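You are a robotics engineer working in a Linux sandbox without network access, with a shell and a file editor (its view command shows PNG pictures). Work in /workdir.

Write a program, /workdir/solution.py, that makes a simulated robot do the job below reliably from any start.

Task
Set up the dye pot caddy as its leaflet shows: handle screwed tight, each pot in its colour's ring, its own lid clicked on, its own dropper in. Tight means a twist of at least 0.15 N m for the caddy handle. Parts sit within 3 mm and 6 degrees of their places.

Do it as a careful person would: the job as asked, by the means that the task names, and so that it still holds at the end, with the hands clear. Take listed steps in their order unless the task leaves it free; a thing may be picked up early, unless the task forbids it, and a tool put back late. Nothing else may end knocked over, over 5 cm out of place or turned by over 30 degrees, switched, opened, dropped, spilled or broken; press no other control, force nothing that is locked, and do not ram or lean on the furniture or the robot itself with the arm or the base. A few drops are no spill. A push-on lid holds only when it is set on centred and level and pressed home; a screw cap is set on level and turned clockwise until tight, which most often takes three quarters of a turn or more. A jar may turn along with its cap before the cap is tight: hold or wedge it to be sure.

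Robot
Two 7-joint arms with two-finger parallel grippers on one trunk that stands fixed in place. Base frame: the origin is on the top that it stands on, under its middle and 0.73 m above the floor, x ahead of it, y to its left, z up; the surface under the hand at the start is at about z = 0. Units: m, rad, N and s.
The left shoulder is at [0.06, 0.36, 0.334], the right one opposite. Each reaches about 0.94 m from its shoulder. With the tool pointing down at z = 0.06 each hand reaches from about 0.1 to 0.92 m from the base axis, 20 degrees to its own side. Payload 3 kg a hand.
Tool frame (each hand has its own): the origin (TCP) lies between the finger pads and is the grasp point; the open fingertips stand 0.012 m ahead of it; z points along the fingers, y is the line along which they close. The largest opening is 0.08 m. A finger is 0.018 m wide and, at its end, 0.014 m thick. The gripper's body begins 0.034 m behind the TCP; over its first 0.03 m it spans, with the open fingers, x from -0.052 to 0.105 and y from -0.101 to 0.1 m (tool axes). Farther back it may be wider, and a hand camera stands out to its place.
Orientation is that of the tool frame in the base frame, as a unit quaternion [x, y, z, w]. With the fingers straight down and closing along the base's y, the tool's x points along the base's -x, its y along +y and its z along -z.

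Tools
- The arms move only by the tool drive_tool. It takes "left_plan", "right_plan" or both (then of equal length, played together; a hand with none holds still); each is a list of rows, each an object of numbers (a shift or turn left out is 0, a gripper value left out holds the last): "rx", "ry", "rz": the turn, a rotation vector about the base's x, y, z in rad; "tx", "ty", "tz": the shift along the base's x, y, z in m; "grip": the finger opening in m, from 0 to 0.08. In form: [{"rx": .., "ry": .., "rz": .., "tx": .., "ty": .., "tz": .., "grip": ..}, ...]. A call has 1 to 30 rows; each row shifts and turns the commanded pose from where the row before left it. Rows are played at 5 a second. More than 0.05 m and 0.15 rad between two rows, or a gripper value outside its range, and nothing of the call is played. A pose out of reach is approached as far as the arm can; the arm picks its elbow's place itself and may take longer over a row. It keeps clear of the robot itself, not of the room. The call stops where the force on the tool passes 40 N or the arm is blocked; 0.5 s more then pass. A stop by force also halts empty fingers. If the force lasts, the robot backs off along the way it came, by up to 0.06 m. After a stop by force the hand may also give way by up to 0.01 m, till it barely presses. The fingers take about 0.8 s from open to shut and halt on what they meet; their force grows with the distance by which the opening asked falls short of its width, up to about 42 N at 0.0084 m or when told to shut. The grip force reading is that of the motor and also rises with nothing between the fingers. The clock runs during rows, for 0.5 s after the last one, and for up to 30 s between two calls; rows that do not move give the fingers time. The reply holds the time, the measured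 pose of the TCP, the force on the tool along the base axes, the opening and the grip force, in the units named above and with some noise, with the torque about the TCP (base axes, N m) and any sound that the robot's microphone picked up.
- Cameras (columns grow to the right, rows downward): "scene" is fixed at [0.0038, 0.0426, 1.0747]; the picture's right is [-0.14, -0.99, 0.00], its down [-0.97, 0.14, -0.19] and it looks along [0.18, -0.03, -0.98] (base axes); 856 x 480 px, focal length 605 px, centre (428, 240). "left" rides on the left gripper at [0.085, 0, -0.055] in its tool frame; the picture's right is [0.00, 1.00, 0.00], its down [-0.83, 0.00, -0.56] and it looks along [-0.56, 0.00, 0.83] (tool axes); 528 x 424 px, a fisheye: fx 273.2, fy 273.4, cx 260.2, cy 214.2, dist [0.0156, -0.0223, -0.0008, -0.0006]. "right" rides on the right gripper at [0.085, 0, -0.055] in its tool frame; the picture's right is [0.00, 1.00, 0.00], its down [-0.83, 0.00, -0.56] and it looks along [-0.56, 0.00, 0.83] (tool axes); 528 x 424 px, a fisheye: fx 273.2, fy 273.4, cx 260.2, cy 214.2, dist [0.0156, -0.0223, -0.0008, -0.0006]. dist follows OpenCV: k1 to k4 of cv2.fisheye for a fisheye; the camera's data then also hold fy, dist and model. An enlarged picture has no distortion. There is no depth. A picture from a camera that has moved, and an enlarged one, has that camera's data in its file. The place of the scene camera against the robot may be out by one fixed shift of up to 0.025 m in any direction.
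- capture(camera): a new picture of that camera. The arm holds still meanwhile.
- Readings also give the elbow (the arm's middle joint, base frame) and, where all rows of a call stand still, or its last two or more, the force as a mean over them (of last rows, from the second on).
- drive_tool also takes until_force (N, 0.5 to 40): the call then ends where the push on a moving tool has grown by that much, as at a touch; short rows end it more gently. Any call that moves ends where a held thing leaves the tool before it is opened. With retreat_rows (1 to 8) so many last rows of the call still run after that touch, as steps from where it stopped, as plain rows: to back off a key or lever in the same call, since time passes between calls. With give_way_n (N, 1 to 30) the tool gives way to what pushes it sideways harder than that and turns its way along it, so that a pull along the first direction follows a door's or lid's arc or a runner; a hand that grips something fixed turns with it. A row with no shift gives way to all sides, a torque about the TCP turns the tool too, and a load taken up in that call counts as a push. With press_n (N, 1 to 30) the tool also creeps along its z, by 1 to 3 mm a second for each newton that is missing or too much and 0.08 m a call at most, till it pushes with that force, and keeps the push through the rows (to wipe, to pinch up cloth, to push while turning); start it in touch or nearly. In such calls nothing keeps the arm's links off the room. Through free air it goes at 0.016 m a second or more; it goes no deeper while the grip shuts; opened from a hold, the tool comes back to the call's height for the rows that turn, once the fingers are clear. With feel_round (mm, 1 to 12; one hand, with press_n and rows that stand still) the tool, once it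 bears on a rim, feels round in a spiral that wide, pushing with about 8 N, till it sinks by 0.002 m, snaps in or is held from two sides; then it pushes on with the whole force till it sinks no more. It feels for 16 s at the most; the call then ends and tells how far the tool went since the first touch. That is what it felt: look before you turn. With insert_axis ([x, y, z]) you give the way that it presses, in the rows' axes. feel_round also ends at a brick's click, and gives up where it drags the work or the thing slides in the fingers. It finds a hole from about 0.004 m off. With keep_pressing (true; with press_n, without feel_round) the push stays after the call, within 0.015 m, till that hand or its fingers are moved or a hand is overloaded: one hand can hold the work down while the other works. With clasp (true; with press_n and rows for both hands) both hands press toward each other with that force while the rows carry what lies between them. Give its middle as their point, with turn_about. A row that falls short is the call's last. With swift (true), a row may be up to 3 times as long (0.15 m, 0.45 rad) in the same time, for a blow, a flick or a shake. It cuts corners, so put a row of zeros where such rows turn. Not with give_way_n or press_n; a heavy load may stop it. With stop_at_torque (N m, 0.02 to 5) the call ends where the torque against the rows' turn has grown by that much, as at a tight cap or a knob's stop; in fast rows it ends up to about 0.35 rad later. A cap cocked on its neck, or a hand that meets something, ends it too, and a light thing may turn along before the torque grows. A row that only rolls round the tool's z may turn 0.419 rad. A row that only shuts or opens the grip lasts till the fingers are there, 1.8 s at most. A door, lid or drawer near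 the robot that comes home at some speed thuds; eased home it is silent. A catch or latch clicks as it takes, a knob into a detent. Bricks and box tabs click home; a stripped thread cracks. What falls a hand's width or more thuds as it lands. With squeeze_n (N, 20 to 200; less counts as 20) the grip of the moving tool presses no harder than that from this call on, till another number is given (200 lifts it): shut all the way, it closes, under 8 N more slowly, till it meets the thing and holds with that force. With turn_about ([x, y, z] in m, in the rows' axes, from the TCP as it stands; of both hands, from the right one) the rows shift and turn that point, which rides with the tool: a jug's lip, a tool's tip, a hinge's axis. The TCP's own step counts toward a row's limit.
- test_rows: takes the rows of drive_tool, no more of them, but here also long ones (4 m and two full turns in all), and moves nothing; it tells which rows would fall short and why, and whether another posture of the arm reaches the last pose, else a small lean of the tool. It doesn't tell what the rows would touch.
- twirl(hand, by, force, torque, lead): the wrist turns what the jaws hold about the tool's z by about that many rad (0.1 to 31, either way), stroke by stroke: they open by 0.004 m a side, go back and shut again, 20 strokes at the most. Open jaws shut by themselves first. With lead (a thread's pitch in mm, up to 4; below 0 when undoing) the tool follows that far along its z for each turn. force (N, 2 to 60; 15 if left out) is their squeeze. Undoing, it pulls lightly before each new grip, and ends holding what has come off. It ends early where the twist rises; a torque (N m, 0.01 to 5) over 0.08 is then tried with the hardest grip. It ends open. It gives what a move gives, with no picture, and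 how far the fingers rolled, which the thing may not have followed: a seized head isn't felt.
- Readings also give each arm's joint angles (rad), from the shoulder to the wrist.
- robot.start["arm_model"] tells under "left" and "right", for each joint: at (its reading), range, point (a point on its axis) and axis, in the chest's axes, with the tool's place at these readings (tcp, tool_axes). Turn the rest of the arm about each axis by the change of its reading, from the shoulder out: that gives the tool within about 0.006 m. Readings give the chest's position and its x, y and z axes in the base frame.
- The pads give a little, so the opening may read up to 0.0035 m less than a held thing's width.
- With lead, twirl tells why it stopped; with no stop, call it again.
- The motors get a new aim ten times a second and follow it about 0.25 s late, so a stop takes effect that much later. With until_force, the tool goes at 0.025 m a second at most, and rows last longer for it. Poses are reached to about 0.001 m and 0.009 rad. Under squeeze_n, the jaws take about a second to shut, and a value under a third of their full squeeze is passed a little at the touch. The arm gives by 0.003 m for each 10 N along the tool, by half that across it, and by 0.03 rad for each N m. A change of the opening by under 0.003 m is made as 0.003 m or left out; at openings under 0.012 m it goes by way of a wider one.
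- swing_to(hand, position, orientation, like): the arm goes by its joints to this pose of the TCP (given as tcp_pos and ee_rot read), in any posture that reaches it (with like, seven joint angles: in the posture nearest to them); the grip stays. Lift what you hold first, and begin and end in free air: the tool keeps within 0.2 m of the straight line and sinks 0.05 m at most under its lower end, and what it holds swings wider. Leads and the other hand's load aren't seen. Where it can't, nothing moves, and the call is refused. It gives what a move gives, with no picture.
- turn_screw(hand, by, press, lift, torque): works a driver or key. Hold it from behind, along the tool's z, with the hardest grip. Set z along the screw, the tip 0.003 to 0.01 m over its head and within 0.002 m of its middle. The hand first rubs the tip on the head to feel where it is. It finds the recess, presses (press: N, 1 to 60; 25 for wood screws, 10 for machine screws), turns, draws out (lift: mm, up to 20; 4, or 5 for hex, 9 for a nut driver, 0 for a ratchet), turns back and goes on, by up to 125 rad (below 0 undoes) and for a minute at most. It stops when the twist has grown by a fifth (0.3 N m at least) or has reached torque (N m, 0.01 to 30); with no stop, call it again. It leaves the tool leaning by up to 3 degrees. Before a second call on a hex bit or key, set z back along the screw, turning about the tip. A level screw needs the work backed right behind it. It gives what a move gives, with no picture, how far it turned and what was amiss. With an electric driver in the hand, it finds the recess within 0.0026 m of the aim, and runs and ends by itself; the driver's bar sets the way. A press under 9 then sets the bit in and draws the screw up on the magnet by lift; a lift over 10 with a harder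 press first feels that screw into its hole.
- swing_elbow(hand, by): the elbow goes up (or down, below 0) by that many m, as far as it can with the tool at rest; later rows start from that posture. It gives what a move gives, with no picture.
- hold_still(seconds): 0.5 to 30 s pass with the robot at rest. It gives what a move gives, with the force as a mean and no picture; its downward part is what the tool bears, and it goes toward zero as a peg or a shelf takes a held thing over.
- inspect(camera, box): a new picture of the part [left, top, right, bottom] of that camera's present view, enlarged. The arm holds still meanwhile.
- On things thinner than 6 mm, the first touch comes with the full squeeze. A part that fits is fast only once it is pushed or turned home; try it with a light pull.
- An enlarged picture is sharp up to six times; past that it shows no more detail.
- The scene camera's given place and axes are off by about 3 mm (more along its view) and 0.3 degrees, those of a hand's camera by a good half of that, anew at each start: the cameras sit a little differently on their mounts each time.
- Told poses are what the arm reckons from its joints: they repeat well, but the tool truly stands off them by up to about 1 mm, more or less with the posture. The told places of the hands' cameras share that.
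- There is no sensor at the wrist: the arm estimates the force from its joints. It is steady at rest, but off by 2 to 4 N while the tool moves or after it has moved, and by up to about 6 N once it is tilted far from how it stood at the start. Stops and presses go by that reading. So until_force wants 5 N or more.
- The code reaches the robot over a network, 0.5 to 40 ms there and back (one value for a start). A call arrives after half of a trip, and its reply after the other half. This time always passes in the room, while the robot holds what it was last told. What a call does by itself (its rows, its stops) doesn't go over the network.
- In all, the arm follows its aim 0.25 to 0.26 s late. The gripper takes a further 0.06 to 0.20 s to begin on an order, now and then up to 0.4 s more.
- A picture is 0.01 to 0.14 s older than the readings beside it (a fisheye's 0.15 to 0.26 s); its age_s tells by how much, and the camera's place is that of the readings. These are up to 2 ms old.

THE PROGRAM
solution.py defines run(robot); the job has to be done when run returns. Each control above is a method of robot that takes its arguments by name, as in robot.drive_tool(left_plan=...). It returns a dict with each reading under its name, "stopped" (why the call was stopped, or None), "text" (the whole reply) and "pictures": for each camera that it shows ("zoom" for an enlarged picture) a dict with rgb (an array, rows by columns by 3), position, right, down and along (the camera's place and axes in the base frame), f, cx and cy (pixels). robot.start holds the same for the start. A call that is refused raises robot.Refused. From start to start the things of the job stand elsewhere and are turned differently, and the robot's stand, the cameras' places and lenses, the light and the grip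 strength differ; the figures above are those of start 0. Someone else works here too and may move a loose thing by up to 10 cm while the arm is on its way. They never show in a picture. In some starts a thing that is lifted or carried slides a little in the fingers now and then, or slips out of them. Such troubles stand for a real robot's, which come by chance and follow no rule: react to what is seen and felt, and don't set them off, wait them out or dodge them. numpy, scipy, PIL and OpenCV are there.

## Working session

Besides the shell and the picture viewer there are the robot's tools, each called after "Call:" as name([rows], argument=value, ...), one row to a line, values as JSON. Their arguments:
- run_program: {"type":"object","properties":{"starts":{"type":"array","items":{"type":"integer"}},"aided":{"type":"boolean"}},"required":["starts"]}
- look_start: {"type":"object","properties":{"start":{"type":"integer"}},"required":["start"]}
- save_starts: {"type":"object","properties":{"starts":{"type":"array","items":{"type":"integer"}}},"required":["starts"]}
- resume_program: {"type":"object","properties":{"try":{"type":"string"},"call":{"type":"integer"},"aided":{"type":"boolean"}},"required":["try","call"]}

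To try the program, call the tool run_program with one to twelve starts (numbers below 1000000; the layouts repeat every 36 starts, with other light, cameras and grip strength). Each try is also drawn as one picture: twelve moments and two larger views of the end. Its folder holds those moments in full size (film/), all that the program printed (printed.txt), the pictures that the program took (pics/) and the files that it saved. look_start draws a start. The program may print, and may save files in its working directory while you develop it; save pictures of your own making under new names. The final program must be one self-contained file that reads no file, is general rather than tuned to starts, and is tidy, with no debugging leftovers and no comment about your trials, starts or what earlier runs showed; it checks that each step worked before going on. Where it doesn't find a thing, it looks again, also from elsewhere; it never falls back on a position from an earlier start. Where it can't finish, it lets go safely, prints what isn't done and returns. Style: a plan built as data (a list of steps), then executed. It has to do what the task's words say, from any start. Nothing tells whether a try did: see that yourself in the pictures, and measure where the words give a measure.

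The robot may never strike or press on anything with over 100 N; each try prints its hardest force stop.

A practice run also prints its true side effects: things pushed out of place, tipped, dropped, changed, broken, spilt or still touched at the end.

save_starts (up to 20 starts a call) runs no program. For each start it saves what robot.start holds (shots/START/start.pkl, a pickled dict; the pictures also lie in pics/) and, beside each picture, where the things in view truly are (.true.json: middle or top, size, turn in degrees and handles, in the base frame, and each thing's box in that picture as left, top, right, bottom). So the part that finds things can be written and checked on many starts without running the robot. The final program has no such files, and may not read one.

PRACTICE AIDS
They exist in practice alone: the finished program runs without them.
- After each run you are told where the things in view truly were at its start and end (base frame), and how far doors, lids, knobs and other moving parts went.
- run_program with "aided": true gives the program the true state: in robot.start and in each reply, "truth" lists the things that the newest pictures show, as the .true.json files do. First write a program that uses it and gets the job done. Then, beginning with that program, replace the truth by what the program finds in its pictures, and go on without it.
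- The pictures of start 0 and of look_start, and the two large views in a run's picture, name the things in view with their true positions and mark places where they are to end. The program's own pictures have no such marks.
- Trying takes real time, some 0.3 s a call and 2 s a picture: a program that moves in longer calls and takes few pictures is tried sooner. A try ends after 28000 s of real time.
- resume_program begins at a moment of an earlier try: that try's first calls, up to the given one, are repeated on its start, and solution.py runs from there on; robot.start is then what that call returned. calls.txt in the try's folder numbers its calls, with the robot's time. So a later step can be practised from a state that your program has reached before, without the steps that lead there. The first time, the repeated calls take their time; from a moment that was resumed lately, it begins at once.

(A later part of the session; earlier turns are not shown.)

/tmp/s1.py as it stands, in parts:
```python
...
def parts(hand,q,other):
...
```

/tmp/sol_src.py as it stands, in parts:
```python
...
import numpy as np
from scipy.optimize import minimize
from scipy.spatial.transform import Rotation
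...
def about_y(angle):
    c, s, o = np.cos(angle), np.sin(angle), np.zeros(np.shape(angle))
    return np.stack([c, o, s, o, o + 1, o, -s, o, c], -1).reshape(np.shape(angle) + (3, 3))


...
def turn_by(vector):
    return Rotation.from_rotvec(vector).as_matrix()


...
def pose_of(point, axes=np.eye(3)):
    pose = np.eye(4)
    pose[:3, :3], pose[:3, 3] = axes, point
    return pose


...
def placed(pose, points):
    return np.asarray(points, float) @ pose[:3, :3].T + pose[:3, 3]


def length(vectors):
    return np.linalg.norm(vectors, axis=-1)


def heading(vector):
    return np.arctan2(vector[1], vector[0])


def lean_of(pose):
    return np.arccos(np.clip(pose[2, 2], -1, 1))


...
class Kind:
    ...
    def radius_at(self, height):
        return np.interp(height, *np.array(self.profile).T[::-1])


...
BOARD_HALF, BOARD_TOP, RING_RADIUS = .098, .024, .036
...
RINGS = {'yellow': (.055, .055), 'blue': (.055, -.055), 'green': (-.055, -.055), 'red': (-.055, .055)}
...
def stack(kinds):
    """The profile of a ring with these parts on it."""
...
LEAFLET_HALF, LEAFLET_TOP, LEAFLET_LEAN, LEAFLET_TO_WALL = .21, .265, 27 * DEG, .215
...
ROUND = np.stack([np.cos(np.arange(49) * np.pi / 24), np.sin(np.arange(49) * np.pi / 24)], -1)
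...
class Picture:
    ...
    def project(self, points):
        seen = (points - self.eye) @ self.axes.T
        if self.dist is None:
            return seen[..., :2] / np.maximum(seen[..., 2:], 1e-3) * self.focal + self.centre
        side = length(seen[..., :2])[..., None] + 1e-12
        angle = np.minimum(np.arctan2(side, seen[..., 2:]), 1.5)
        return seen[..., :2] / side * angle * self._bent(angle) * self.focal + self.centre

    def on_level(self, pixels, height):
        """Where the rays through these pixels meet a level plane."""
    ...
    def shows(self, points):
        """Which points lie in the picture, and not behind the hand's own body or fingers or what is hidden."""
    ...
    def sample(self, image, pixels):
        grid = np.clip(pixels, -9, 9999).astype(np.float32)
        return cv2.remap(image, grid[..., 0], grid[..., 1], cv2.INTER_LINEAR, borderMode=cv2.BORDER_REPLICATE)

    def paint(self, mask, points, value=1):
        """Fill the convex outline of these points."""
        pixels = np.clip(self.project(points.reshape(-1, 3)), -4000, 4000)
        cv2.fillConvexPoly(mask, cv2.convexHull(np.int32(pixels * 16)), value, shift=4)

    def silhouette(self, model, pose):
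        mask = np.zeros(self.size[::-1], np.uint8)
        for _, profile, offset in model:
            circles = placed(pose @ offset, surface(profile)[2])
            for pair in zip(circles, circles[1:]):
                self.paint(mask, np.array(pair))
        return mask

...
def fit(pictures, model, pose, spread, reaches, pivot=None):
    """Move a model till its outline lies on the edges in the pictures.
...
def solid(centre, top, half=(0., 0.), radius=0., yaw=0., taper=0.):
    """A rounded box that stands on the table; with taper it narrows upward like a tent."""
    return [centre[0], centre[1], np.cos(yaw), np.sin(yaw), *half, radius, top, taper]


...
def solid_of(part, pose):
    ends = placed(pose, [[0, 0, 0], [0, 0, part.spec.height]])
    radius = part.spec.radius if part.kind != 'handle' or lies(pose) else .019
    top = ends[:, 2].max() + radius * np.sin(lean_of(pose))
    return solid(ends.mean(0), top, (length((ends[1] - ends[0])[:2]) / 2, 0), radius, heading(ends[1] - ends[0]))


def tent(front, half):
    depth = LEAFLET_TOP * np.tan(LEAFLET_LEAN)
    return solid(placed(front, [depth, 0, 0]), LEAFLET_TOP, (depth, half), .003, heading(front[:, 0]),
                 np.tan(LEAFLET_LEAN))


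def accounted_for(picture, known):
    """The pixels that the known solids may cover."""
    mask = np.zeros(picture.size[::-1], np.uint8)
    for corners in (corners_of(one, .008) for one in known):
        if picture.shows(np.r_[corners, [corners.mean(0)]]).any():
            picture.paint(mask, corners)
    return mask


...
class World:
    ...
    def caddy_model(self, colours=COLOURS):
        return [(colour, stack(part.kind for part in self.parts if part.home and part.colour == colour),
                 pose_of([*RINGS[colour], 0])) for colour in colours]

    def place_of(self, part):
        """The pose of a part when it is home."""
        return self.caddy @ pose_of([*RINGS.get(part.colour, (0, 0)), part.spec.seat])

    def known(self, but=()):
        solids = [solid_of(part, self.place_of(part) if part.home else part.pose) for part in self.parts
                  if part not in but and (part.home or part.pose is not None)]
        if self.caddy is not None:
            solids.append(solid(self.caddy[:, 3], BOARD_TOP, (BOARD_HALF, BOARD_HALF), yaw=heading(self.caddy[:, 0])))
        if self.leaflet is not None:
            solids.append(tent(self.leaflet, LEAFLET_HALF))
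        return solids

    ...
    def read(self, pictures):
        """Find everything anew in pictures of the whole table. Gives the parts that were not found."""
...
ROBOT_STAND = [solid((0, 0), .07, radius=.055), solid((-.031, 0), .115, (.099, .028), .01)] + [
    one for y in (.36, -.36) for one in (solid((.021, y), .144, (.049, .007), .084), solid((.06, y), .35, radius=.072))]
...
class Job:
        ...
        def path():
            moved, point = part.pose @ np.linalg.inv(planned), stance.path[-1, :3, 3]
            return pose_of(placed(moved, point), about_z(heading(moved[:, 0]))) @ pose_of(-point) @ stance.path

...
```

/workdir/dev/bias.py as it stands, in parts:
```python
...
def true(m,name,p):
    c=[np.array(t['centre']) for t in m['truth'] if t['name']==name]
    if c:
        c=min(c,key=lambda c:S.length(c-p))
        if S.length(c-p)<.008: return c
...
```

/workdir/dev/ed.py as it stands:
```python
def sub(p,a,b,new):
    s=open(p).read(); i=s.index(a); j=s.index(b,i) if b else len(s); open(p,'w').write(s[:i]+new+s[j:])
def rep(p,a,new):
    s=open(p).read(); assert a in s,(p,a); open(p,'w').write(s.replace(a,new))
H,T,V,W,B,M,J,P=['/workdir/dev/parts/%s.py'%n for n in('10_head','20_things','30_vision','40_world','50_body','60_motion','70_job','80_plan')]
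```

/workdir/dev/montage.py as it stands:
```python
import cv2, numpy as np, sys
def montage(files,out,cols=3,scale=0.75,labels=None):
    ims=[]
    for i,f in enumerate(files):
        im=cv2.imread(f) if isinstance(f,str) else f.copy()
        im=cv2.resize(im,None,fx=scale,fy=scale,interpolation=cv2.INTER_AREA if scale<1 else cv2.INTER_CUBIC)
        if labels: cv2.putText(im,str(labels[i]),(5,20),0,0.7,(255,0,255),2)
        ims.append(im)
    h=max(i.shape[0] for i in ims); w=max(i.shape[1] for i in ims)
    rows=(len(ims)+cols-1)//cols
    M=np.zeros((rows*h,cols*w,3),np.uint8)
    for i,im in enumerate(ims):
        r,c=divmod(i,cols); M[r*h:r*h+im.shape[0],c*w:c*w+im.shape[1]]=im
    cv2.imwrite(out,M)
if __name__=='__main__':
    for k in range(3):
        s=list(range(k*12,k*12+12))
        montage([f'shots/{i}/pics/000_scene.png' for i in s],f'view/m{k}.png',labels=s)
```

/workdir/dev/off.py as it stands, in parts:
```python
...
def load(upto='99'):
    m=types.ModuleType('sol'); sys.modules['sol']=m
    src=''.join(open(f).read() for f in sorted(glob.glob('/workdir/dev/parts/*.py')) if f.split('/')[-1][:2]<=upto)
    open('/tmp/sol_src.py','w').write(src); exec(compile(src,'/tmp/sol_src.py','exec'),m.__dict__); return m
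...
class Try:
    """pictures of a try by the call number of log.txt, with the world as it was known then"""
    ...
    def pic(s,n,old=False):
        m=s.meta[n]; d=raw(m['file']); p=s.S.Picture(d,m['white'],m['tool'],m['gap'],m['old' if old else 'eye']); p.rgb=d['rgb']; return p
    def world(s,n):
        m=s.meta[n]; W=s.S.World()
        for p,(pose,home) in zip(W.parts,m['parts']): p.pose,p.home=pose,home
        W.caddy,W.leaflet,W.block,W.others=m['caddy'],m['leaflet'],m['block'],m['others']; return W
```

Call:
run_program(starts=[0,1,4,9,11,13,15,18], aided=true)

```text
start 0: the program ran to its end; ended at 1118 s after 796 calls; force stops 0; side effects: none; picture: runs/029_start0/film.png
truly, at the start (base frame, m): pot caddy middle [0.341, -0.159, 0.019], turned 172.0 degrees; dye pot middle [0.242, -0.342, 0.029], turned 66.0 degrees; dropper middle [0.354, 0.223, 0.058], turned -108.0 degrees; dye pot middle [0.174, 0.129, 0.029], turned -117.0 degrees; dropper middle [0.382, 0.314, 0.058], turned -108.0 degrees; dye pot middle [0.158, -0.164, 0.029], turned 115.0 degrees; dropper middle [0.339, 0.177, 0.058], turned -108.0 degrees; dye pot middle [0.328, 0.069, 0.029], turned -75.0 degrees; dropper middle [0.368, 0.271, 0.058], turned -108.0 degrees; caddy handle middle [0.387, -0.393, 0.02], turned 63.0 degrees; pot lid middle [0.133, 0.24, 0.011], turned -135.0 degrees; pot lid middle [0.204, 0.041, 0.011], turned -83.0 degrees; pot lid middle [0.236, 0.373, 0.011], turned -150.0 degrees; pot lid middle [0.111, 0.024, 0.011], turned 32.0 degrees; dye pot caddy leaflet middle [0.576, -0.103, 0.133], turned -90.0 degrees; dropper block middle [0.36, 0.246, 0.02], turned -108.0 degrees
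truly, at the end (base frame, m): pot caddy middle [0.341, -0.159, 0.019], turned 172.0 degrees; dye pot middle [0.387, -0.221, 0.037], turned 20.0 degrees; dropper middle [0.357, 0.225, 0.058], turned -63.0 degrees; dye pot middle [0.28, -0.206, 0.037], turned 114.0 degrees; dropper middle [0.528, 0.349, 0.011], turned -46.0 degrees; dye pot middle [0.403, -0.112, 0.037], turned 144.0 degrees; dropper middle [0.34, 0.177, 0.058], turned -108.0 degrees; dye pot middle [0.295, -0.097, 0.037], turned 53.0 degrees; dropper middle [0.37, 0.27, 0.058], turned -108.0 degrees; caddy handle middle [0.341, -0.159, 0.095], turned 103.0 degrees; pot lid middle [0.172, 0.24, 0.011], turned -134.0 degrees; pot lid middle [0.218, 0.009, 0.011], turned -65.0 degrees; pot lid middle [0.403, -0.112, 0.069], turned -129.0 degrees; pot lid middle [0.295, -0.097, 0.069], turned 114.0 degrees; dropper block middle [0.36, 0.246, 0.02], turned -108.0 degrees; white two-by-three brick middle [0.303, 0.601, 0.012], turned 88.0 degrees
DROP handle swing z0.11 -> moved 0.06 z 0.020 tilt 92 
DROP red lid swing z0.10 -> moved 0.01 z 0.011 tilt 0 
DROP yellow lid swing z0.09 -> moved 0.00 z 0.011 tilt 0 
DROP green lid lower z0.11 -> moved 0.00 z 0.069 tilt 0 board -0.054 -0.055
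DROP blue lid lower z0.12 -> moved 0.00 z 0.069 tilt 0 board 0.055 -0.055
DROP red dropper lift z0.07 -> moved 0.00 z 0.058 tilt 9 
DROP yellow dropper swing z0.19 -> moved 0.07 z 0.011 tilt 90

start 1: the program ran to its end; ended at 1022 s after 736 calls; force stops 0; side effects: none; picture: runs/029_start1/film.png
truly, at the start (base frame, m): pot caddy middle [0.283, 0.049, 0.019], turned 170.0 degrees; dye pot middle [0.435, -0.142, 0.029], turned 155.0 degrees; dropper middle [0.478, 0.171, 0.058], turned -89.0 degrees; dye pot middle [0.302, 0.287, 0.029], turned -133.0 degrees; dropper middle [0.475, 0.266, 0.058], turned -89.0 degrees; dye pot middle [0.342, -0.177, 0.029], turned -157.0 degrees; dropper middle [0.479, 0.123, 0.058], turned -89.0 degrees; dye pot middle [0.447, -0.012, 0.029], turned -106.0 degrees; dropper middle [0.476, 0.221, 0.058], turned -89.0 degrees; caddy handle middle [0.463, -0.306, 0.02], turned 85.0 degrees; pot lid middle [0.19, 0.243, 0.011], turned -55.0 degrees; pot lid middle [0.266, -0.32, 0.011], turned -76.0 degrees; pot lid middle [0.469, 0.385, 0.011], turned -103.0 degrees; pot lid middle [0.571, -0.31, 0.011], turned -165.0 degrees; dye pot caddy leaflet middle [0.624, -0.01, 0.133], turned -90.0 degrees; dropper block middle [0.476, 0.195, 0.02], turned -89.0 degrees
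truly, at the end (base frame, m): pot caddy middle [0.283, 0.05, 0.019], turned 170.0 degrees; dye pot middle [0.327, -0.014, 0.037], turned -178.0 degrees; dropper middle [0.452, 0.169, 0.051], turned 82.0 degrees; dye pot middle [0.22, 0.006, 0.037], turned 179.0 degrees; dropper middle [0.39, 0.241, 0.011], turned -12.0 degrees; dye pot middle [0.347, 0.093, 0.037], turned -115.0 degrees; dropper middle [0.481, 0.121, 0.058], turned -87.0 degrees; dye pot middle [0.416, -0.054, 0.029], turned -102.0 degrees; dropper middle [0.477, 0.221, 0.058], turned -89.0 degrees; caddy handle middle [0.283, 0.05, 0.095], turned 45.0 degrees; pot lid middle [0.287, 0.198, 0.011], turned -32.0 degrees; pot lid middle [0.268, -0.143, 0.011], turned -41.0 degrees; pot lid middle [0.439, 0.375, 0.011], turned -109.0 degrees; dye pot caddy leaflet middle [0.624, -0.01, 0.133], turned -90.0 degrees; dropper block middle [0.476, 0.195, 0.02], turned -89.0 degrees
DROP handle swing z0.09 -> moved 0.05 z 0.020 tilt 92 
DROP red lid swing z0.13 -> moved 0.01 z 0.011 tilt 180 
DROP yellow lid swing z0.14 -> moved 0.07 z 0.011 tilt 0 
DROP green lid swing z0.09 -> moved 0.03 z 0.011 tilt 0 
DROP blue lid swing z0.10 -> moved 0.00 z 0.011 tilt 0 
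DROP red dropper swing z0.11 -> moved 0.01 z 0.051 tilt 90 
DROP yellow dropper swing z0.15 -> moved 0.02 z 0.011 tilt 90

start 4: the program ran to its end; ended at 978 s after 696 calls; force stops 0; side effects: none; picture: runs/029_start4/film.png
truly, at the start (base frame, m): pot caddy middle [0.204, -0.062, 0.019], turned 102.0 degrees; dye pot middle [0.403, -0.151, 0.029], turned 174.0 degrees; dropper middle [0.426, 0.099, 0.058], turned -94.0 degrees; dye pot middle [0.323, 0.295, 0.029], turned 143.0 degrees; dropper middle [0.431, 0.194, 0.058], turned -94.0 degrees; dye pot middle [0.458, -0.447, 0.029], turned -124.0 degrees; dropper middle [0.422, 0.051, 0.058], turned -94.0 degrees; dye pot middle [0.556, 0.178, 0.029], turned -83.0 degrees; dropper middle [0.428, 0.149, 0.058], turned -94.0 degrees; caddy handle middle [0.325, -0.345, 0.02], turned 77.0 degrees; pot lid middle [0.41, -0.071, 0.011], turned -93.0 degrees; pot lid middle [0.433, -0.295, 0.011], turned 156.0 degrees; pot lid middle [0.35, -0.518, 0.011], turned 145.0 degrees; dye pot caddy leaflet middle [0.617, -0.13, 0.133], turned -88.0 degrees; dropper block middle [0.426, 0.123, 0.02], turned -94.0 degrees
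truly, at the end (base frame, m): pot caddy middle [0.204, -0.062, 0.019], turned 102.0 degrees; dropper middle [0.551, 0.135, 0.011], turned -98.0 degrees; dye pot middle [0.269, -0.104, 0.037], turned -134.0 degrees; dropper middle [0.269, -0.104, 0.072], turned -104.0 degrees; dye pot middle [0.247, 0.004, 0.037], turned -131.0 degrees; dropper middle [0.588, 0.112, 0.011], turned -77.0 degrees; caddy handle middle [0.204, -0.062, 0.095], turned 7.0 degrees; pot lid middle [0.269, -0.104, 0.068], turned -12.0 degrees; pot lid middle [0.247, 0.004, 0.068], turned 97.0 degrees; dropper block middle [0.425, 0.123, 0.02], turned -94.0 degrees; dye pot caddy leaflet middle [0.617, -0.13, 0.133], turned -88.0 degrees; white two-by-three brick middle [0.353, 0.551, 0.012], turned 88.0 degrees
DROP handle lower z0.02 -> moved 0.00 z 0.067 tilt 0 
DROP red dropper swing z0.19 -> moved 0.03 z 0.011 tilt 90 
DROP yellow dropper lower z0.11 -> moved 0.00 z 0.072 tilt 0 board 0.055 0.055
DROP green dropper lower z0.11 -> moved 0.00 z 0.072 tilt 0 board -0.055 -0.054
DROP blue dropper swing z0.09 -> moved 0.15 z 0.011 tilt 90

start 9: the program ran to its end; ended at 1026 s after 730 calls; force stops 0; side effects: none; picture: runs/029_start9/film.png
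truly, at the start (base frame, m): pot caddy middle [0.385, 0.132, 0.019], turned -178.0 degrees; dye pot middle [0.305, -0.049, 0.029], turned -14.0 degrees; dropper middle [0.468, 0.33, 0.058], turned -96.0 degrees; dye pot middle [0.146, 0.157, 0.029], turned -177.0 degrees; dropper middle [0.476, 0.424, 0.058], turned -96.0 degrees; dye pot middle [0.358, -0.198, 0.029], turned -180.0 degrees; dropper middle [0.464, 0.282, 0.058], turned -96.0 degrees; dye pot middle [0.219, 0.265, 0.029], turned -61.0 degrees; dropper middle [0.472, 0.379, 0.058], turned -96.0 degrees; caddy handle middle [0.44, -0.057, 0.02], turned 100.0 degrees; pot lid middle [0.137, 0.057, 0.011], turned 105.0 degrees; pot lid middle [0.355, 0.465, 0.011], turned -112.0 degrees; pot lid middle [0.143, -0.085, 0.011], turned -78.0 degrees; dye pot caddy leaflet middle [0.625, 0.171, 0.133], turned -90.0 degrees; dropper block middle [0.469, 0.354, 0.02], turned -96.0 degrees; white two-by-three brick middle [0.353, 0.751, 0.012], turned 88.0 degrees
truly, at the end (base frame, m): pot caddy middle [0.385, 0.132, 0.019], turned -178.0 degrees; dye pot middle [0.443, 0.079, 0.037], turned -26.0 degrees; dropper middle [0.467, 0.33, 0.058], turned -95.0 degrees; dye pot middle [0.332, 0.076, 0.037], turned 151.0 degrees; dropper middle [0.476, 0.427, 0.058], turned -95.0 degrees; dye pot middle [0.279, -0.154, 0.029], turned -180.0 degrees; dropper middle [0.514, 0.109, 0.011], turned -163.0 degrees; dye pot middle [0.266, 0.295, 0.024], turned -64.0 degrees; dropper middle [0.526, 0.411, 0.011], turned -24.0 degrees; caddy handle middle [0.439, 0.248, 0.029], turned 75.0 degrees; pot lid middle [0.443, 0.079, 0.069], turned 2.0 degrees; pot lid middle [0.332, 0.076, 0.069], turned 61.0 degrees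; pot lid middle [0.438, 0.189, 0.035], turned 168.0 degrees; pot lid middle [0.328, 0.185, 0.035], turned 1.0 degrees; dropper block middle [0.469, 0.354, 0.02], turned -95.0 degrees; dye pot caddy leaflet middle [0.625, 0.171, 0.133], turned -90.0 degrees
DROP handle swing z0.16 -> moved 0.16 z 0.031 tilt 103 board -0.058 -0.112
DROP red lid lower z0.17 -> moved 0.00 z 0.069 tilt 0 board -0.056 0.055
DROP yellow lid lower z0.16 -> moved 0.00 z 0.069 tilt 0 board 0.056 0.055
DROP green lid lower z0.16 -> moved 0.00 z 0.035 tilt 0 board -0.054 -0.054
DROP blue lid lower z0.16 -> moved 0.00 z 0.035 tilt 0 board 0.056 -0.054
DROP green dropper swing z0.10 -> moved 0.15 z 0.011 tilt 90 board -0.127 0.029
DROP blue dropper swing z0.10 -> moved 0.06 z 0.011 tilt 90

start 11: the program ran to its end; ended at 919 s after 662 calls; force stops 0; side effects: none; picture: runs/029_start11/film.png
truly, at the start (base frame, m): pot caddy middle [0.353, -0.092, 0.019], turned -91.0 degrees; dye pot middle [0.419, -0.31, 0.029], turned -168.0 degrees; dropper middle [0.401, 0.107, 0.058], turned -83.0 degrees; dye pot middle [0.324, 0.353, 0.029], turned 8.0 degrees; dropper middle [0.388, 0.2, 0.058], turned -83.0 degrees; dye pot middle [0.31, -0.29, 0.029], turned 50.0 degrees; dropper middle [0.406, 0.059, 0.058], turned -83.0 degrees; dye pot middle [0.575, 0.125, 0.029], turned 11.0 degrees; dropper middle [0.394, 0.156, 0.058], turned -83.0 degrees; caddy handle middle [0.501, -0.473, 0.02], turned 115.0 degrees; pot lid middle [0.127, 0.153, 0.011], turned 116.0 degrees; pot lid middle [0.155, 0.013, 0.011], turned 177.0 degrees; pot lid middle [0.125, -0.107, 0.011], turned 85.0 degrees; dye pot caddy leaflet middle [0.574, -0.137, 0.133], turned -91.0 degrees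; dropper block middle [0.396, 0.13, 0.02], turned -83.0 degrees; plunger middle [0.42, -0.625, 0.063], turned 90.0 degrees
truly, at the end (base frame, m): pot caddy middle [0.353, -0.092, 0.019], turned -91.0 degrees; dye pot middle [0.408, -0.038, 0.037], turned -95.0 degrees; dropper middle [0.178, 0.027, 0.011], turned 74.0 degrees; dye pot middle [0.407, -0.147, 0.037], turned 53.0 degrees; dropper middle [0.354, 0.202, 0.038], turned -73.0 degrees; dye pot middle [0.299, -0.036, 0.037], turned 116.0 degrees; dropper middle [0.46, 0.107, 0.011], turned -165.0 degrees; dye pot middle [0.296, -0.145, 0.037], turned 161.0 degrees; dropper middle [0.395, 0.156, 0.058], turned -84.0 degrees; caddy handle middle [0.353, -0.092, 0.095], turned 132.0 degrees; pot lid middle [0.408, -0.038, 0.068], turned -157.0 degrees; pot lid middle [0.407, -0.147, 0.068], turned -4.0 degrees; pot lid middle [0.299, -0.036, 0.068], turned -42.0 degrees; pot lid middle [0.296, -0.145, 0.068], turned -57.0 degrees; dropper block middle [0.396, 0.13, 0.02], turned -84.0 degrees; dye pot caddy leaflet middle [0.574, -0.137, 0.133], turned -91.0 degrees
DROP handle swing z0.18 -> moved 0.09 z 0.020 tilt 92 
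DROP red dropper swing z0.11 -> moved 0.26 z 0.011 tilt 90 
DROP yellow dropper swing z0.13 -> moved 0.03 z 0.038 tilt 130 
DROP green dropper swing z0.11 -> moved 0.07 z 0.011 tilt 90

start 13: the program ran to its end; ended at 1239 s after 894 calls; force stops 0; side effects: none; picture: runs/029_start13/film.png
truly, at the start (base frame, m): pot caddy middle [0.38, 0.058, 0.019], turned -95.0 degrees; dye pot middle [0.354, -0.275, 0.029], turned 162.0 degrees; dropper middle [0.388, 0.29, 0.058], turned -114.0 degrees; dye pot middle [0.289, 0.355, 0.029], turned -80.0 degrees; dropper middle [0.425, 0.377, 0.058], turned -114.0 degrees; dye pot middle [0.305, -0.146, 0.029], turned -71.0 degrees; dropper middle [0.368, 0.246, 0.058], turned -114.0 degrees; dye pot middle [0.583, 0.354, 0.029], turned 143.0 degrees; dropper middle [0.408, 0.336, 0.058], turned -114.0 degrees; caddy handle middle [0.579, -0.243, 0.02], turned -155.0 degrees; pot lid middle [0.184, 0.158, 0.011], turned -83.0 degrees; pot lid middle [0.156, -0.213, 0.011], turned -114.0 degrees; pot lid middle [0.276, 0.259, 0.011], turned -57.0 degrees; pot lid middle [0.206, 0.004, 0.011], turned 100.0 degrees; dye pot caddy leaflet middle [0.617, 0.078, 0.133], turned -90.0 degrees; dropper block middle [0.397, 0.313, 0.02], turned -114.0 degrees
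truly, at the end (base frame, m): pot caddy middle [0.38, 0.058, 0.019], turned -95.0 degrees; dye pot middle [0.44, 0.108, 0.037], turned 163.0 degrees; dropper middle [0.446, 0.092, 0.066], turned -128.0 degrees; dye pot middle [0.431, -0.002, 0.037], turned -54.0 degrees; dropper middle [0.424, 0.377, 0.058], turned -114.0 degrees; dye pot middle [0.331, 0.117, 0.037], turned -23.0 degrees; dropper middle [0.461, 0.275, 0.011], turned -85.0 degrees; dye pot middle [0.322, 0.008, 0.037], turned -169.0 degrees; dropper middle [0.464, 0.158, 0.01], turned -105.0 degrees; caddy handle middle [0.38, 0.058, 0.095], turned 133.0 degrees; pot lid middle [0.311, 0.213, 0.013], turned 69.0 degrees; pot lid middle [0.431, -0.002, 0.069], turned -156.0 degrees; pot lid middle [0.307, 0.189, 0.026], turned -66.0 degrees; pot lid middle [0.238, 0.032, 0.011], turned 86.0 degrees; dropper block middle [0.397, 0.312, 0.02], turned -114.0 degrees; dye pot caddy leaflet middle [0.617, 0.078, 0.133], turned -90.0 degrees
DROP handle lift z0.06 -> moved 0.06 z 0.020 tilt 92 
DROP red lid swing z0.14 -> moved 0.06 z 0.011 tilt 180 
DROP yellow lid lower z0.11 -> moved 0.00 z 0.069 tilt 0 board 0.055 0.055
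DROP green lid swing z0.12 -> moved 0.02 z 0.026 tilt 36 board -0.125 -0.085
DROP blue lid swing z0.09 -> moved 0.02 z 0.011 tilt 0 
DROP red dropper lower z0.09 -> moved 0.02 z 0.066 tilt 42 board -0.039 0.062
DROP green dropper swing z0.09 -> moved 0.10 z 0.011 tilt 90 
DROP blue dropper swing z0.09 -> moved 0.17 z 0.010 tilt 90 board -0.107 0.074

start 15: the program ran to its end; ended at 1331 s after 881 calls; force stops 0; side effects: none; picture: runs/029_start15/film.png
truly, at the start (base frame, m): pot caddy middle [0.283, 0.094, 0.019], turned -98.0 degrees; dye pot middle [0.347, -0.099, 0.029], turned 3.0 degrees; dropper middle [0.394, 0.301, 0.058], turned -93.0 degrees; dye pot middle [0.542, 0.408, 0.029], turned -45.0 degrees; dropper middle [0.398, 0.395, 0.058], turned -93.0 degrees; dropper middle [0.392, 0.252, 0.058], turned -93.0 degrees; dye pot middle [0.297, 0.386, 0.029], turned -6.0 degrees; dropper middle [0.396, 0.35, 0.058], turned -93.0 degrees; caddy handle middle [0.326, -0.241, 0.02], turned 86.0 degrees; pot lid middle [0.294, 0.263, 0.011], turned -26.0 degrees; pot lid middle [0.325, 0.521, 0.011], turned -121.0 degrees; pot lid middle [0.264, -0.089, 0.011], turned -28.0 degrees; dye pot caddy leaflet middle [0.541, 0.073, 0.133], turned -89.0 degrees; dropper block middle [0.394, 0.325, 0.02], turned -93.0 degrees; white two-by-three brick middle [0.303, 0.751, 0.012], turned 88.0 degrees
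truly, at the end (base frame, m): pot caddy middle [0.283, 0.094, 0.019], turned -98.0 degrees; dye pot middle [0.412, 0.006, 0.024], turned -53.0 degrees; dropper middle [0.432, 0.278, 0.011], turned -7.0 degrees; dye pot middle [0.321, 0.037, 0.043], turned -32.0 degrees; dropper middle [0.36, -0.122, 0.011], turned 118.0 degrees; dye pot middle [0.148, 0.102, 0.024], turned 82.0 degrees; dropper middle [0.395, 0.259, 0.058], turned -79.0 degrees; dye pot middle [0.243, 0.297, 0.024], turned 66.0 degrees; dropper middle [0.395, 0.354, 0.058], turned -109.0 degrees; caddy handle middle [0.382, -0.184, 0.02], turned -22.0 degrees; pot lid middle [0.323, 0.239, 0.011], turned -18.0 degrees; pot lid middle [0.417, 0.468, 0.011], turned -131.0 degrees; pot lid middle [0.259, -0.09, 0.011], turned -30.0 degrees; dropper block middle [0.397, 0.328, 0.02], turned -94.0 degrees; white two-by-three brick middle [0.303, 0.751, 0.012], turned 88.0 degrees; dye pot caddy leaflet middle [0.541, 0.073, 0.133], turned -89.0 degrees
DROP handle lower z0.03 -> moved 0.11 z 0.020 tilt 92 
DROP red pot swing z0.12 -> moved 0.00 z 0.053 tilt 0 board 0.080 0.090
DROP yellow pot lower z0.13 -> moved 0.01 z 0.043 tilt 50 board 0.051 0.046
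DROP green pot lift z0.05 -> moved 0.06 z 0.024 tilt 87 
DROP blue pot swing z0.20 -> moved 0.13 z 0.024 tilt 87 
DROP red lid swing z0.09 -> moved 0.01 z 0.011 tilt 0 
DROP yellow lid lift z0.05 -> moved 0.00 z 0.011 tilt 0 
DROP green lid swing z0.13 -> moved 0.00 z 0.011 tilt 0 
DROP red dropper swing z0.17 -> moved 0.04 z 0.011 tilt 90 
DROP yellow dropper lower z0.11 -> moved 0.16 z 0.011 tilt 90 
DROP blue dropper lift z0.07 -> moved 0.01 z 0.058 tilt 7

start 18: the program ran to its end; ended at 1364 s after 943 calls; force stops 0; side effects: none; picture: runs/029_start18/film.png
truly, at the start (base frame, m): pot caddy middle [0.333, -0.014, 0.019], turned 7.0 degrees; dye pot middle [0.262, -0.34, 0.029], turned 115.0 degrees; dropper middle [0.419, 0.214, 0.058], turned -103.0 degrees; dye pot middle [0.286, 0.162, 0.029], turned -84.0 degrees; dropper middle [0.438, 0.307, 0.058], turned -103.0 degrees; dye pot middle [0.395, -0.255, 0.029], turned -80.0 degrees; dropper middle [0.409, 0.167, 0.058], turned -103.0 degrees; dye pot middle [0.288, 0.301, 0.029], turned 142.0 degrees; dropper middle [0.429, 0.263, 0.058], turned -103.0 degrees; caddy handle middle [0.429, -0.173, 0.02], turned 180.0 degrees; pot lid middle [0.538, 0.292, 0.011], turned 100.0 degrees; pot lid middle [0.11, -0.07, 0.011], turned -19.0 degrees; pot lid middle [0.113, 0.162, 0.011], turned 41.0 degrees; pot lid middle [0.293, -0.202, 0.011], turned -92.0 degrees; dye pot caddy leaflet middle [0.611, -0.036, 0.133], turned -89.0 degrees; dropper block middle [0.423, 0.238, 0.02], turned -103.0 degrees
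truly, at the end (base frame, m): pot caddy middle [0.333, -0.014, 0.019], turned 7.0 degrees; dye pot middle [0.272, 0.034, 0.037], turned 167.0 degrees; dropper middle [0.4, 0.51, 0.011], turned 155.0 degrees; dye pot middle [0.285, -0.075, 0.037], turned 37.0 degrees; dye pot middle [0.394, -0.062, 0.037], turned -159.0 degrees; dropper middle [0.391, -0.078, 0.065], turned -75.0 degrees; caddy handle middle [0.333, -0.014, 0.095], turned 60.0 degrees; pot lid middle [0.548, 0.299, 0.011], turned 99.0 degrees; pot lid middle [0.354, -0.152, 0.011], turned 55.0 degrees; pot lid middle [0.257, -0.033, 0.038], turned -7.0 degrees; pot lid middle [0.348, -0.153, 0.033], turned -69.0 degrees; dye pot caddy leaflet middle [0.611, -0.036, 0.133], turned -89.0 degrees; dropper block middle [0.424, 0.238, 0.02], turned -102.0 degrees
DROP handle swing z0.11 -> moved 0.05 z 0.020 tilt 92 
DROP red lid lift z0.04 -> moved 0.00 z 0.011 tilt 0 
DROP yellow lid swing z0.19 -> moved 0.08 z 0.011 tilt 180 
DROP green lid swing z0.20 -> moved 0.03 z 0.038 tilt 157 board -0.078 -0.011
DROP blue lid swing z0.12 -> moved 0.00 z 0.033 tilt 0 
DROP red dropper swing z0.10 -> moved 0.05 z 0.011 tilt 90 
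DROP yellow dropper swing z0.12 -> moved 0.19 z 0.011 tilt 90 
DROP green dropper lift z0.06 -> moved 0.00 z 0.058 tilt 2 
DROP blue dropper lower z0.10 -> moved 0.02 z 0.065 tilt 41 board 0.051 -0.070
```

```bash
cd /workdir && cp -r dev/parts dev/parts_028 && python - <<'E'
import sys; sys.path.insert(0,'dev')
from ed import *
rep(W,'''def accounted_for(picture, known):
    """The pixels that the known solids may cover."""
    mask = np.zeros(picture.size[::-1], np.uint8)
    for corners in (corners_of(one, .008) for one in known):''','''def accounted_for(picture, known, margin=.008):
    """The pixels that the known solids may cover."""
    mask = np.zeros(picture.size[::-1], np.uint8)
    for corners in (corners_of(one, margin) for one in known):''')
rep(W,'''    def known(self, but=()):
        solids = [solid_of(part, self.place_of(part) if part.home else part.pose) for part in self.parts
                  if part not in but and (part.home or part.pose is not None)]
        if self.caddy is not None:
            solids.append(solid(self.caddy[:, 3], BOARD_TOP, (BOARD_HALF, BOARD_HALF), yaw=heading(self.caddy[:, 0])))
''','''    def located(self, but=()):
        """The parts whose poses are known, each with its pose."""
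        return [(part, self.place_of(part) if part.home else part.pose) for part in self.parts
                if part not in but and (part.home or part.pose is not None)]

    def board(self):
        return solid(self.caddy[:, 3], BOARD_TOP, (BOARD_HALF, BOARD_HALF), yaw=heading(self.caddy[:, 0]))

    def known(self, but=()):
        solids = [solid_of(part, pose) for part, pose in self.located(but)]
        if self.caddy is not None:
            solids.append(self.board())
''')
open(W,'a').write('')
s=open(W).read().rstrip('\n')+'''

    def clues(self, picture, part):
        """For each pixel, from -1 to 1, how it speaks against or for a fallen part on its ray."""
        wooden = [self.board()] + [self.block] * bool(self.block)
        alike = accounted_for(picture, [tent(self.leaflet, LEAFLET_HALF)] + self.others[:2])
        hiding = alike | accounted_for(picture, wooden + ROBOT_STAND, 0)
        if part is self.handle:
            alike |= accounted_for(picture, wooden, .002)
            for ring, (radius, value), mask in itertools.product(RINGS.values(), ((.034, 0), (.028, 1)), (alike, hiding)):
                picture.paint(mask, placed(self.caddy, np.c_[ROUND * radius + ring, [BOARD_TOP] * len(ROUND)]), value)
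        else:
            alike |= picture.silhouette(self.caddy_model([part.colour]), self.caddy)
        for other, pose in self.located([part]):
            (alike if other.colour == part.colour else hiding)[picture.silhouette(other.whole_model, pose) > 0] = 1
        alike, colour = cv2.dilate(alike, np.ones((3, 3))), picture.maps[part.colour]
        shown = picture.shows(picture.on_level(np.indices(picture.size).T, .02))
        return (colour * (1 - alike) - (1 - colour) * (1 - (alike | hiding))) * shown

    def trace(self, pictures, part):
        """The pose of a fallen part, however it has come to rest, or None."""
        def votes(points):
            return sum(picture.sample(clue, picture.project(points)) for picture, clue in zip(pictures, clues))

        def support(pose):
            areas = [(length(part.middle(pose) - picture.eye) / picture.focal[0]) ** 2 for picture in pictures]
            return np.dot(areas, [(clue * picture.silhouette(part.model, pose)).sum()
                                  for picture, clue in zip(pictures, clues)])

        clues, found = [self.clues(picture, part) for picture in pictures], []
        grid = np.stack(np.meshgrid(np.arange(-.1, .72, .008), self.leaflet[1, 3] + np.arange(-.6, .6, .008),
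                                    np.arange(.01, .12, .008)), -1)
        weights = votes(grid.reshape(len(grid), -1, 3)).reshape(grid.shape[:3])
        heaps, grid = uniform_filter(np.maximum(weights, 0) ** 2, 3).ravel(), grid.reshape(-1, 3)
        for _ in range(2):
            near = length(grid - grid[np.argmax(heaps)]) < part.spec.height / 2 + .03
            for pose in likely_poses(part, grid[near], votes):
                spread = [.004, .004, .004, .12, .12, .12]
                found += [pose, fit(pictures, part.model, pose, spread, (.005, .004, .003), part.middle(pose))]
            heaps = heaps * ~near
        self.debug = [(support(pose), pose) for pose in found]
        return max(found, key=support)


def likely_poses(part, seeds, votes):
    """The poses near these points, one each way up, in which the most of a part lies where the votes are."""
    spec, random = part.spec, np.random.default_rng(0)
    heights = np.linspace(spec.profile[0][1] + .002, spec.height - .002, 8)
    body = np.concatenate([np.c_[ROUND[k % 2 * 4:-1:8] * (spec.radius_at(height) - .002), [height] * 6]
                           for k, height in enumerate(heights)])
    weights, middle = length(body[:, :2]), part.middle(np.eye(4))

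    def improved(points, axes, spreads):
        for spread in spreads:
            balls = points[:, None] + (body - middle) @ axes.swapaxes(1, 2)
            best = np.argsort(-np.where(balls[..., 2] > 0, votes(balls), -9) @ weights)[:100]
            pose = pose_of(points[best[0]], axes[best[0]]) @ pose_of(-middle)
            noise = random.normal(0, spread, (2, 1500, 3))
            points = points[best.repeat(15)] + noise[0]
            axes = turn_by(noise[1] / length(body - middle).max()) @ axes[best.repeat(15)]
        return pose

    first = improved(random.choice(seeds, 12000), Rotation.random(12000, 0).as_matrix(), (.008, .006, .004, .002, .001, 0))
    flipped = np.tile(first[:3, :3] @ about_y(np.pi), (100, 1, 1))
    return first, improved(np.tile(part.middle(first), (100, 1)), flipped, (.004, .003, .002, .001, 0))


'''
open(W,'w').write(s)
rep(H,"from scipy.optimize import minimize","from scipy.ndimage import uniform_filter\nfrom scipy.optimize import minimize")
E
cat > dev/strays.py <<'E'
import sys,time; sys.path.insert(0,'/workdir/dev')
from off import *
np.set_printoptions(precision=3,suppress=True,linewidth=200)
S=load()
def cases(runs):
    for R in runs:
        t=Try(S,R.split('/')[-1]); ns=sorted(t.meta)
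        try: drops=pickle.load(open(t.R+'/drops.pkl','rb'))
        except FileNotFoundError: continue
        done=[]
        for d in drops:
            a,b,c,e=d['pics']; W=t.world(ns[a]); part=W.parts[d['part']]
            clean=not any(x.colour==part.colour for x in done if x.kind!='handle'); done.append(part)
            if d['true']: yield t,d,W,part,ns[a:b],ns[b:c],ns[c:e],clean
def err(part,pose,true):
    return 'err %s tilt %3.0f/%3d'%(((S.placed(pose,S.UP*part.spec.height/2)-true['centre'])*1e3).round(0),S.lean_of(pose)/S.DEG,true['tilt'])
if __name__=='__main__':
    for t,d,W,part,A,B,C,clean in cases(sys.argv[1:]):
        t0=time.time(); pics=[t.pic(n) for n in A+B]; p1=W.trace(pics,part); t1=time.time()-t0; s1=sorted([x[0] for x in W.debug])[::-1]
        close=[t.pic(n) for n in C]; p2=W.trace(pics+close,part)
        print(t.R[-8:],'%-14s'%part,'' if clean else '*',np.array(d['true']['centre']),err(part,p1,d['true']),'|',len(C),err(part,p2,d['true']),np.array([x[0] for x in W.debug])*1e3,'%.0fs'%t1,flush=True)
E
export OMP_NUM_THREADS=1; (timeout 560 python dev/strays.py runs/029_start{9,15} > /tmp/a.txt 2>&1 &  timeout 560 python dev/strays.py runs/029_start{13,1} > /tmp/b.txt 2>&1; wait); cat /tmp/a.txt /tmp/b.txt | sed 's/  */ /g'
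```

```text
9_start9 handle [0.439 0.246 0.031] err [ 0. 1. -0.] tilt 104/103 | 4 err [-0. -0. -1.] tilt 103/103 [23.182 23.86 20.224 20.761 23.527 23.86 20.537 20.965] 6s
9_start9 red lid [0.443 0.079 0.069] err [ -26. -500. -43.] tilt 92/ 0 | 4 err [ -26. -500. -43.] tilt 92/ 0 [3.763 3.651 3.86 3.855 4.077 4.038 3.752 3.674] 5s
9_start9 yellow lid [0.332 0.076 0.069] err [ -12. -483. -56.] tilt 169/ 0 | 4 err [ -12. -483. -56.] tilt 169/ 0 [22.533 21.116 22.62 23.281 21.172 21.285 23.486 23.581] 5s
9_start9 green lid [0.438 0.189 0.035] err [-164. -344. 3.] tilt 132/ 0 | 4 err [-164. -344. 3.] tilt 132/ 0 [20.177 20.454 21.275 21.385 19.872 19.811 20.991 21.316] 5s
9_start9 blue lid [0.328 0.185 0.035] err [-60. 107. -8.] tilt 90/ 0 | 4 err [-59. 107. -2.] tilt 97/ 0 [22.667 22.225 21.523 22.454 21.428 21.049 21.256 23.037] 5s
9_start9 green dropper * [0.514 0.109 0.011] err [-217. -287. 19.] tilt 59/ 90 | 3 err [-217. -287. 19.] tilt 59/ 90 [10.565 10.702 10.575 10.513 5.037 5.339 4.523 4.872] 6s
9_start9 blue dropper * [0.526 0.411 0.011] err [-238. -103. -3.] tilt 90/ 90 | 4 err [-238. -103. -3.] tilt 90/ 90 [10.443 10.042 10.504 10.128 5.89 6.134 5.679 6.008] 5s
_start15 handle [ 0.391 -0.144 0.02 ] err [ 0. 0. -1.] tilt 93/ 92 | 4 err [-0. 0. 0.] tilt 93/ 92 [42.158 44.953 39.305 40.841 43.408 44.923 38.798 40.589] 5s
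_start15 red pot [0.362 0.003 0.053] err [-1. 1. -1.] tilt 2/ 0 | 4 err [-0. 1. -1.] tilt 1/ 0 [33.386 34.442 31.585 32.138 33.346 34.475 31.864 32.076] 5s
_start15 yellow pot [0.322 0.038 0.043] err [ -56. -440. -26.] tilt 92/ 50 | 4 err [ -54. -441. -25.] tilt 90/ 50 [10.633 10.698 10.656 11.683 23.43 24.662 23.759 24.624] 5s
_start15 green pot [0.148 0.102 0.024] err [ 0. -1. -0.] tilt 88/ 87 | 3 err [ 0. -0. 1.] tilt 87/ 87 [19.641 19.872 18.181 18.184 19.703 19.831 18.229 18.173] 5s
_start15 blue pot [0.243 0.297 0.024] err [-1. -0. 0.] tilt 87/ 87 | 2 err [-1. -0. 0.] tilt 85/ 87 [28.525 28.563 27.059 27.175 28.005 28.414 26.95 27.839] 5s
_start15 red lid * [0.323 0.239 0.011] err [ 1. -0. -10.] tilt 174/ 0 | 4 err [ 0. 0. -10.] tilt 176/ 0 [30.908 31.458 30.127 32.942 13.127 13.29 12.86 12.721] 5s
_start15 blue lid * [ 0.261 -0.089 0.011] err [ 1. 0. -9.] tilt 170/ 0 | 4 err [ 1. -0. -10.] tilt 177/ 0 [30.672 31.724 31.687 33.226 14.106 13.213 12.644 12.339] 5s
_start15 green lid * [0.417 0.468 0.011] err [-273. -369. 14.] tilt 89/ 0 | 4 err [-2. -1. -9.] tilt 166/ 0 [16.133 16.603 14.891 17.266 8.468 8.439 8.516 8.602] 5s
_start15 red dropper * [0.431 0.278 0.011] err [ -17. -244. -0.] tilt 87/ 90 | 3 err [-102. -67. -4.] tilt 92/ 90 [10.741 10.612 11.003 10.659 10.972 11.061 10.989 11.129] 5s
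_start15 yellow dropper * [ 0.36 -0.122 0.011] err [-105. -273. -5.] tilt 78/ 90 | 4 err [1. 1. 0.] tilt 92/ 90 [8.22 8.877 7.984 8.262 8.497 8.092 8.595 8.096] 5s
_start15 blue dropper * [0.395 0.354 0.058] err [-159. -436. -50.] tilt 82/ 7 | 4 err [-178. -36. -48.] tilt 101/ 7 [10.63 10.272 10.779 10.944 10.555 10.329 10.534 9.977] 5s
_start13 handle [ 0.581 -0.239 0.02 ] err [ 2. 0. -1.] tilt 92/ 92 | 3 err [ 2. 0. -0.] tilt 92/ 92 [31.154 31.336 28.141 28.498 30.561 31.329 28.151 28.618] 6s
_start13 red lid [0.312 0.215 0.011] err [ 2. -0. 1.] tilt 170/180 | 4 err [ 2. -0. 1.] tilt 172/180 [31.913 33.968 34.834 35.582 3.868 3.75 3.812 4.067] 5s
_start13 yellow lid [ 0.431 -0.002 0.069] err [-110. -454. -50.] tilt 9/ 0 | 4 err [-110. -454. -50.] tilt 9/ 0 [18.664 21.352 20.688 22.494 19.794 22.147 21.122 22.516] 5s
_start13 green lid [0.307 0.19 0.026] err [ 3. 4. -7.] tilt 141/ 36 | 4 err [ 2. 5. -8.] tilt 144/ 36 [28.915 28.756 27.878 29.522 28.706 28.75 27.482 29.471] 5s
_start13 blue lid [0.238 0.032 0.011] err [ 2. -0. -8.] tilt 170/ 0 | 4 err [ 2. -0. -9.] tilt 171/ 0 [34.949 35.104 33.123 36.708 35.19 35.097 33.122 36.665] 5s
_start13 red dropper * [0.446 0.092 0.066] err [ -22. -582. -68.] tilt 39/ 42 | 4 err [0. 1. 1.] tilt 44/ 42 [4.151 4.169 4.298 3.744 6.127 6.208 5.549 5.969] 5s
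_start13 green dropper * [0.46 0.27 0.011] err [-136. -74. 40.] tilt 130/ 90 | 4 err [-133. -83. 38.] tilt 121/ 90 [10.364 9.901 9.995 10.246 8.363 8.696 8.455 8.489] 5s
_start13 blue dropper * [0.464 0.158 0.01 ] err [-199. -112. -0.] tilt 92/ 90 | 4 err [-199. -112. -0.] tilt 92/ 90 [13.64 13.203 13.41 12.886 9.098 9.367 8.653 8.881] 5s
9_start1 handle [ 0.472 -0.338 0.02 ] err [ 0. -1. 1.] tilt 92/ 92 | 4 err [ 0. -1. 1.] tilt 92/ 92 [38.231 38.809 34.202 35.119 37.235 38.8 34.04 34.909] 6s
9_start1 red lid [0.287 0.198 0.011] err [ 1. -1. 0.] tilt 173/180 | 4 err [ 1. -1. 1.] tilt 174/180 [32.19 33.99 35.206 35.567 33.516 33.977 34.44 35.577] 5s
9_start1 yellow lid [ 0.268 -0.143 0.011] err [ 1. 0. -10.] tilt 173/ 0 | 4 err [ -0. 0. -10.] tilt 175/ 0 [34.862 35.446 33.873 37.023 18.591 18.37 17.719 17.817] 5s
9_start1 green lid [0.439 0.375 0.011] err [ -1. -1. -10.] tilt 171/ 0 | 4 err [ -0. -1. -10.] tilt 174/ 0 [24.996 25.11 22.599 26.356 24.827 25.119 23.163 26.242] 5s
9_start1 blue lid [ 0.573 -0.311 0.011] err [-167. 254. 26.] tilt 100/ 0 | 3 err [-167. 254. 26.] tilt 100/ 0 [12.506 12.342 12.247 12.389 12.655 12.249 11.935 12.235] 5s
9_start1 red dropper * [0.452 0.169 0.051] err [-149. 15. -14.] tilt 118/ 90 | 4 err [-141. 12. -15.] tilt 108/ 90 [10.235 10.717 11.504 11.747 6.333 6.549 6.224 6.378] 6s
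9_start1 yellow dropper * [0.39 0.241 0.011] err [ -92. -387. 1.] tilt 88/ 90 | 4 err [ -92. -387. 1.] tilt 88/ 90 [11.383 11.648 11.156 11.217 12.717 12.14 12.458 12.115] 6s
```

```bash
cd /workdir && cat > /tmp/v.py <<'E'
import sys; sys.path.insert(0,'/workdir/dev')
from strays import *
ims=[]
for t,d,W,part,A,B,C,clean in cases(['029_start13','029_start18','029_start1']):
    if part.kind=='lid' and (d['true']['tilt']>5 or d['true']['centre'][2]>.06 or (t.R[-2:]=='13')):
        print(t.R[-8:],part,d['true']['tilt'])
        for n in (C+C)[:4]:
            p=t.pic(n); u=p.project(np.array([d['true']['centre']]))[0].astype(int); r=int(.05*p.focal[0]/S.length(p.eye-d['true']['centre']))
            ims.append(cv2.resize(cv2.copyMakeBorder(p.rgb[...,::-1],r,r,r,r,cv2.BORDER_CONSTANT)[u[1]:u[1]+2*r,u[0]:u[0]+2*r],(170,170),interpolation=cv2.INTER_AREA))
montage(ims,'view/a.png',cols=8,scale=1)
E
python /tmp/v.py
```

```text
_start13 red lid 180
_start13 yellow lid 0
_start13 green lid 36
_start13 blue lid 0
_start18 yellow lid 180
_start18 green lid 157
9_start1 red lid 180
```

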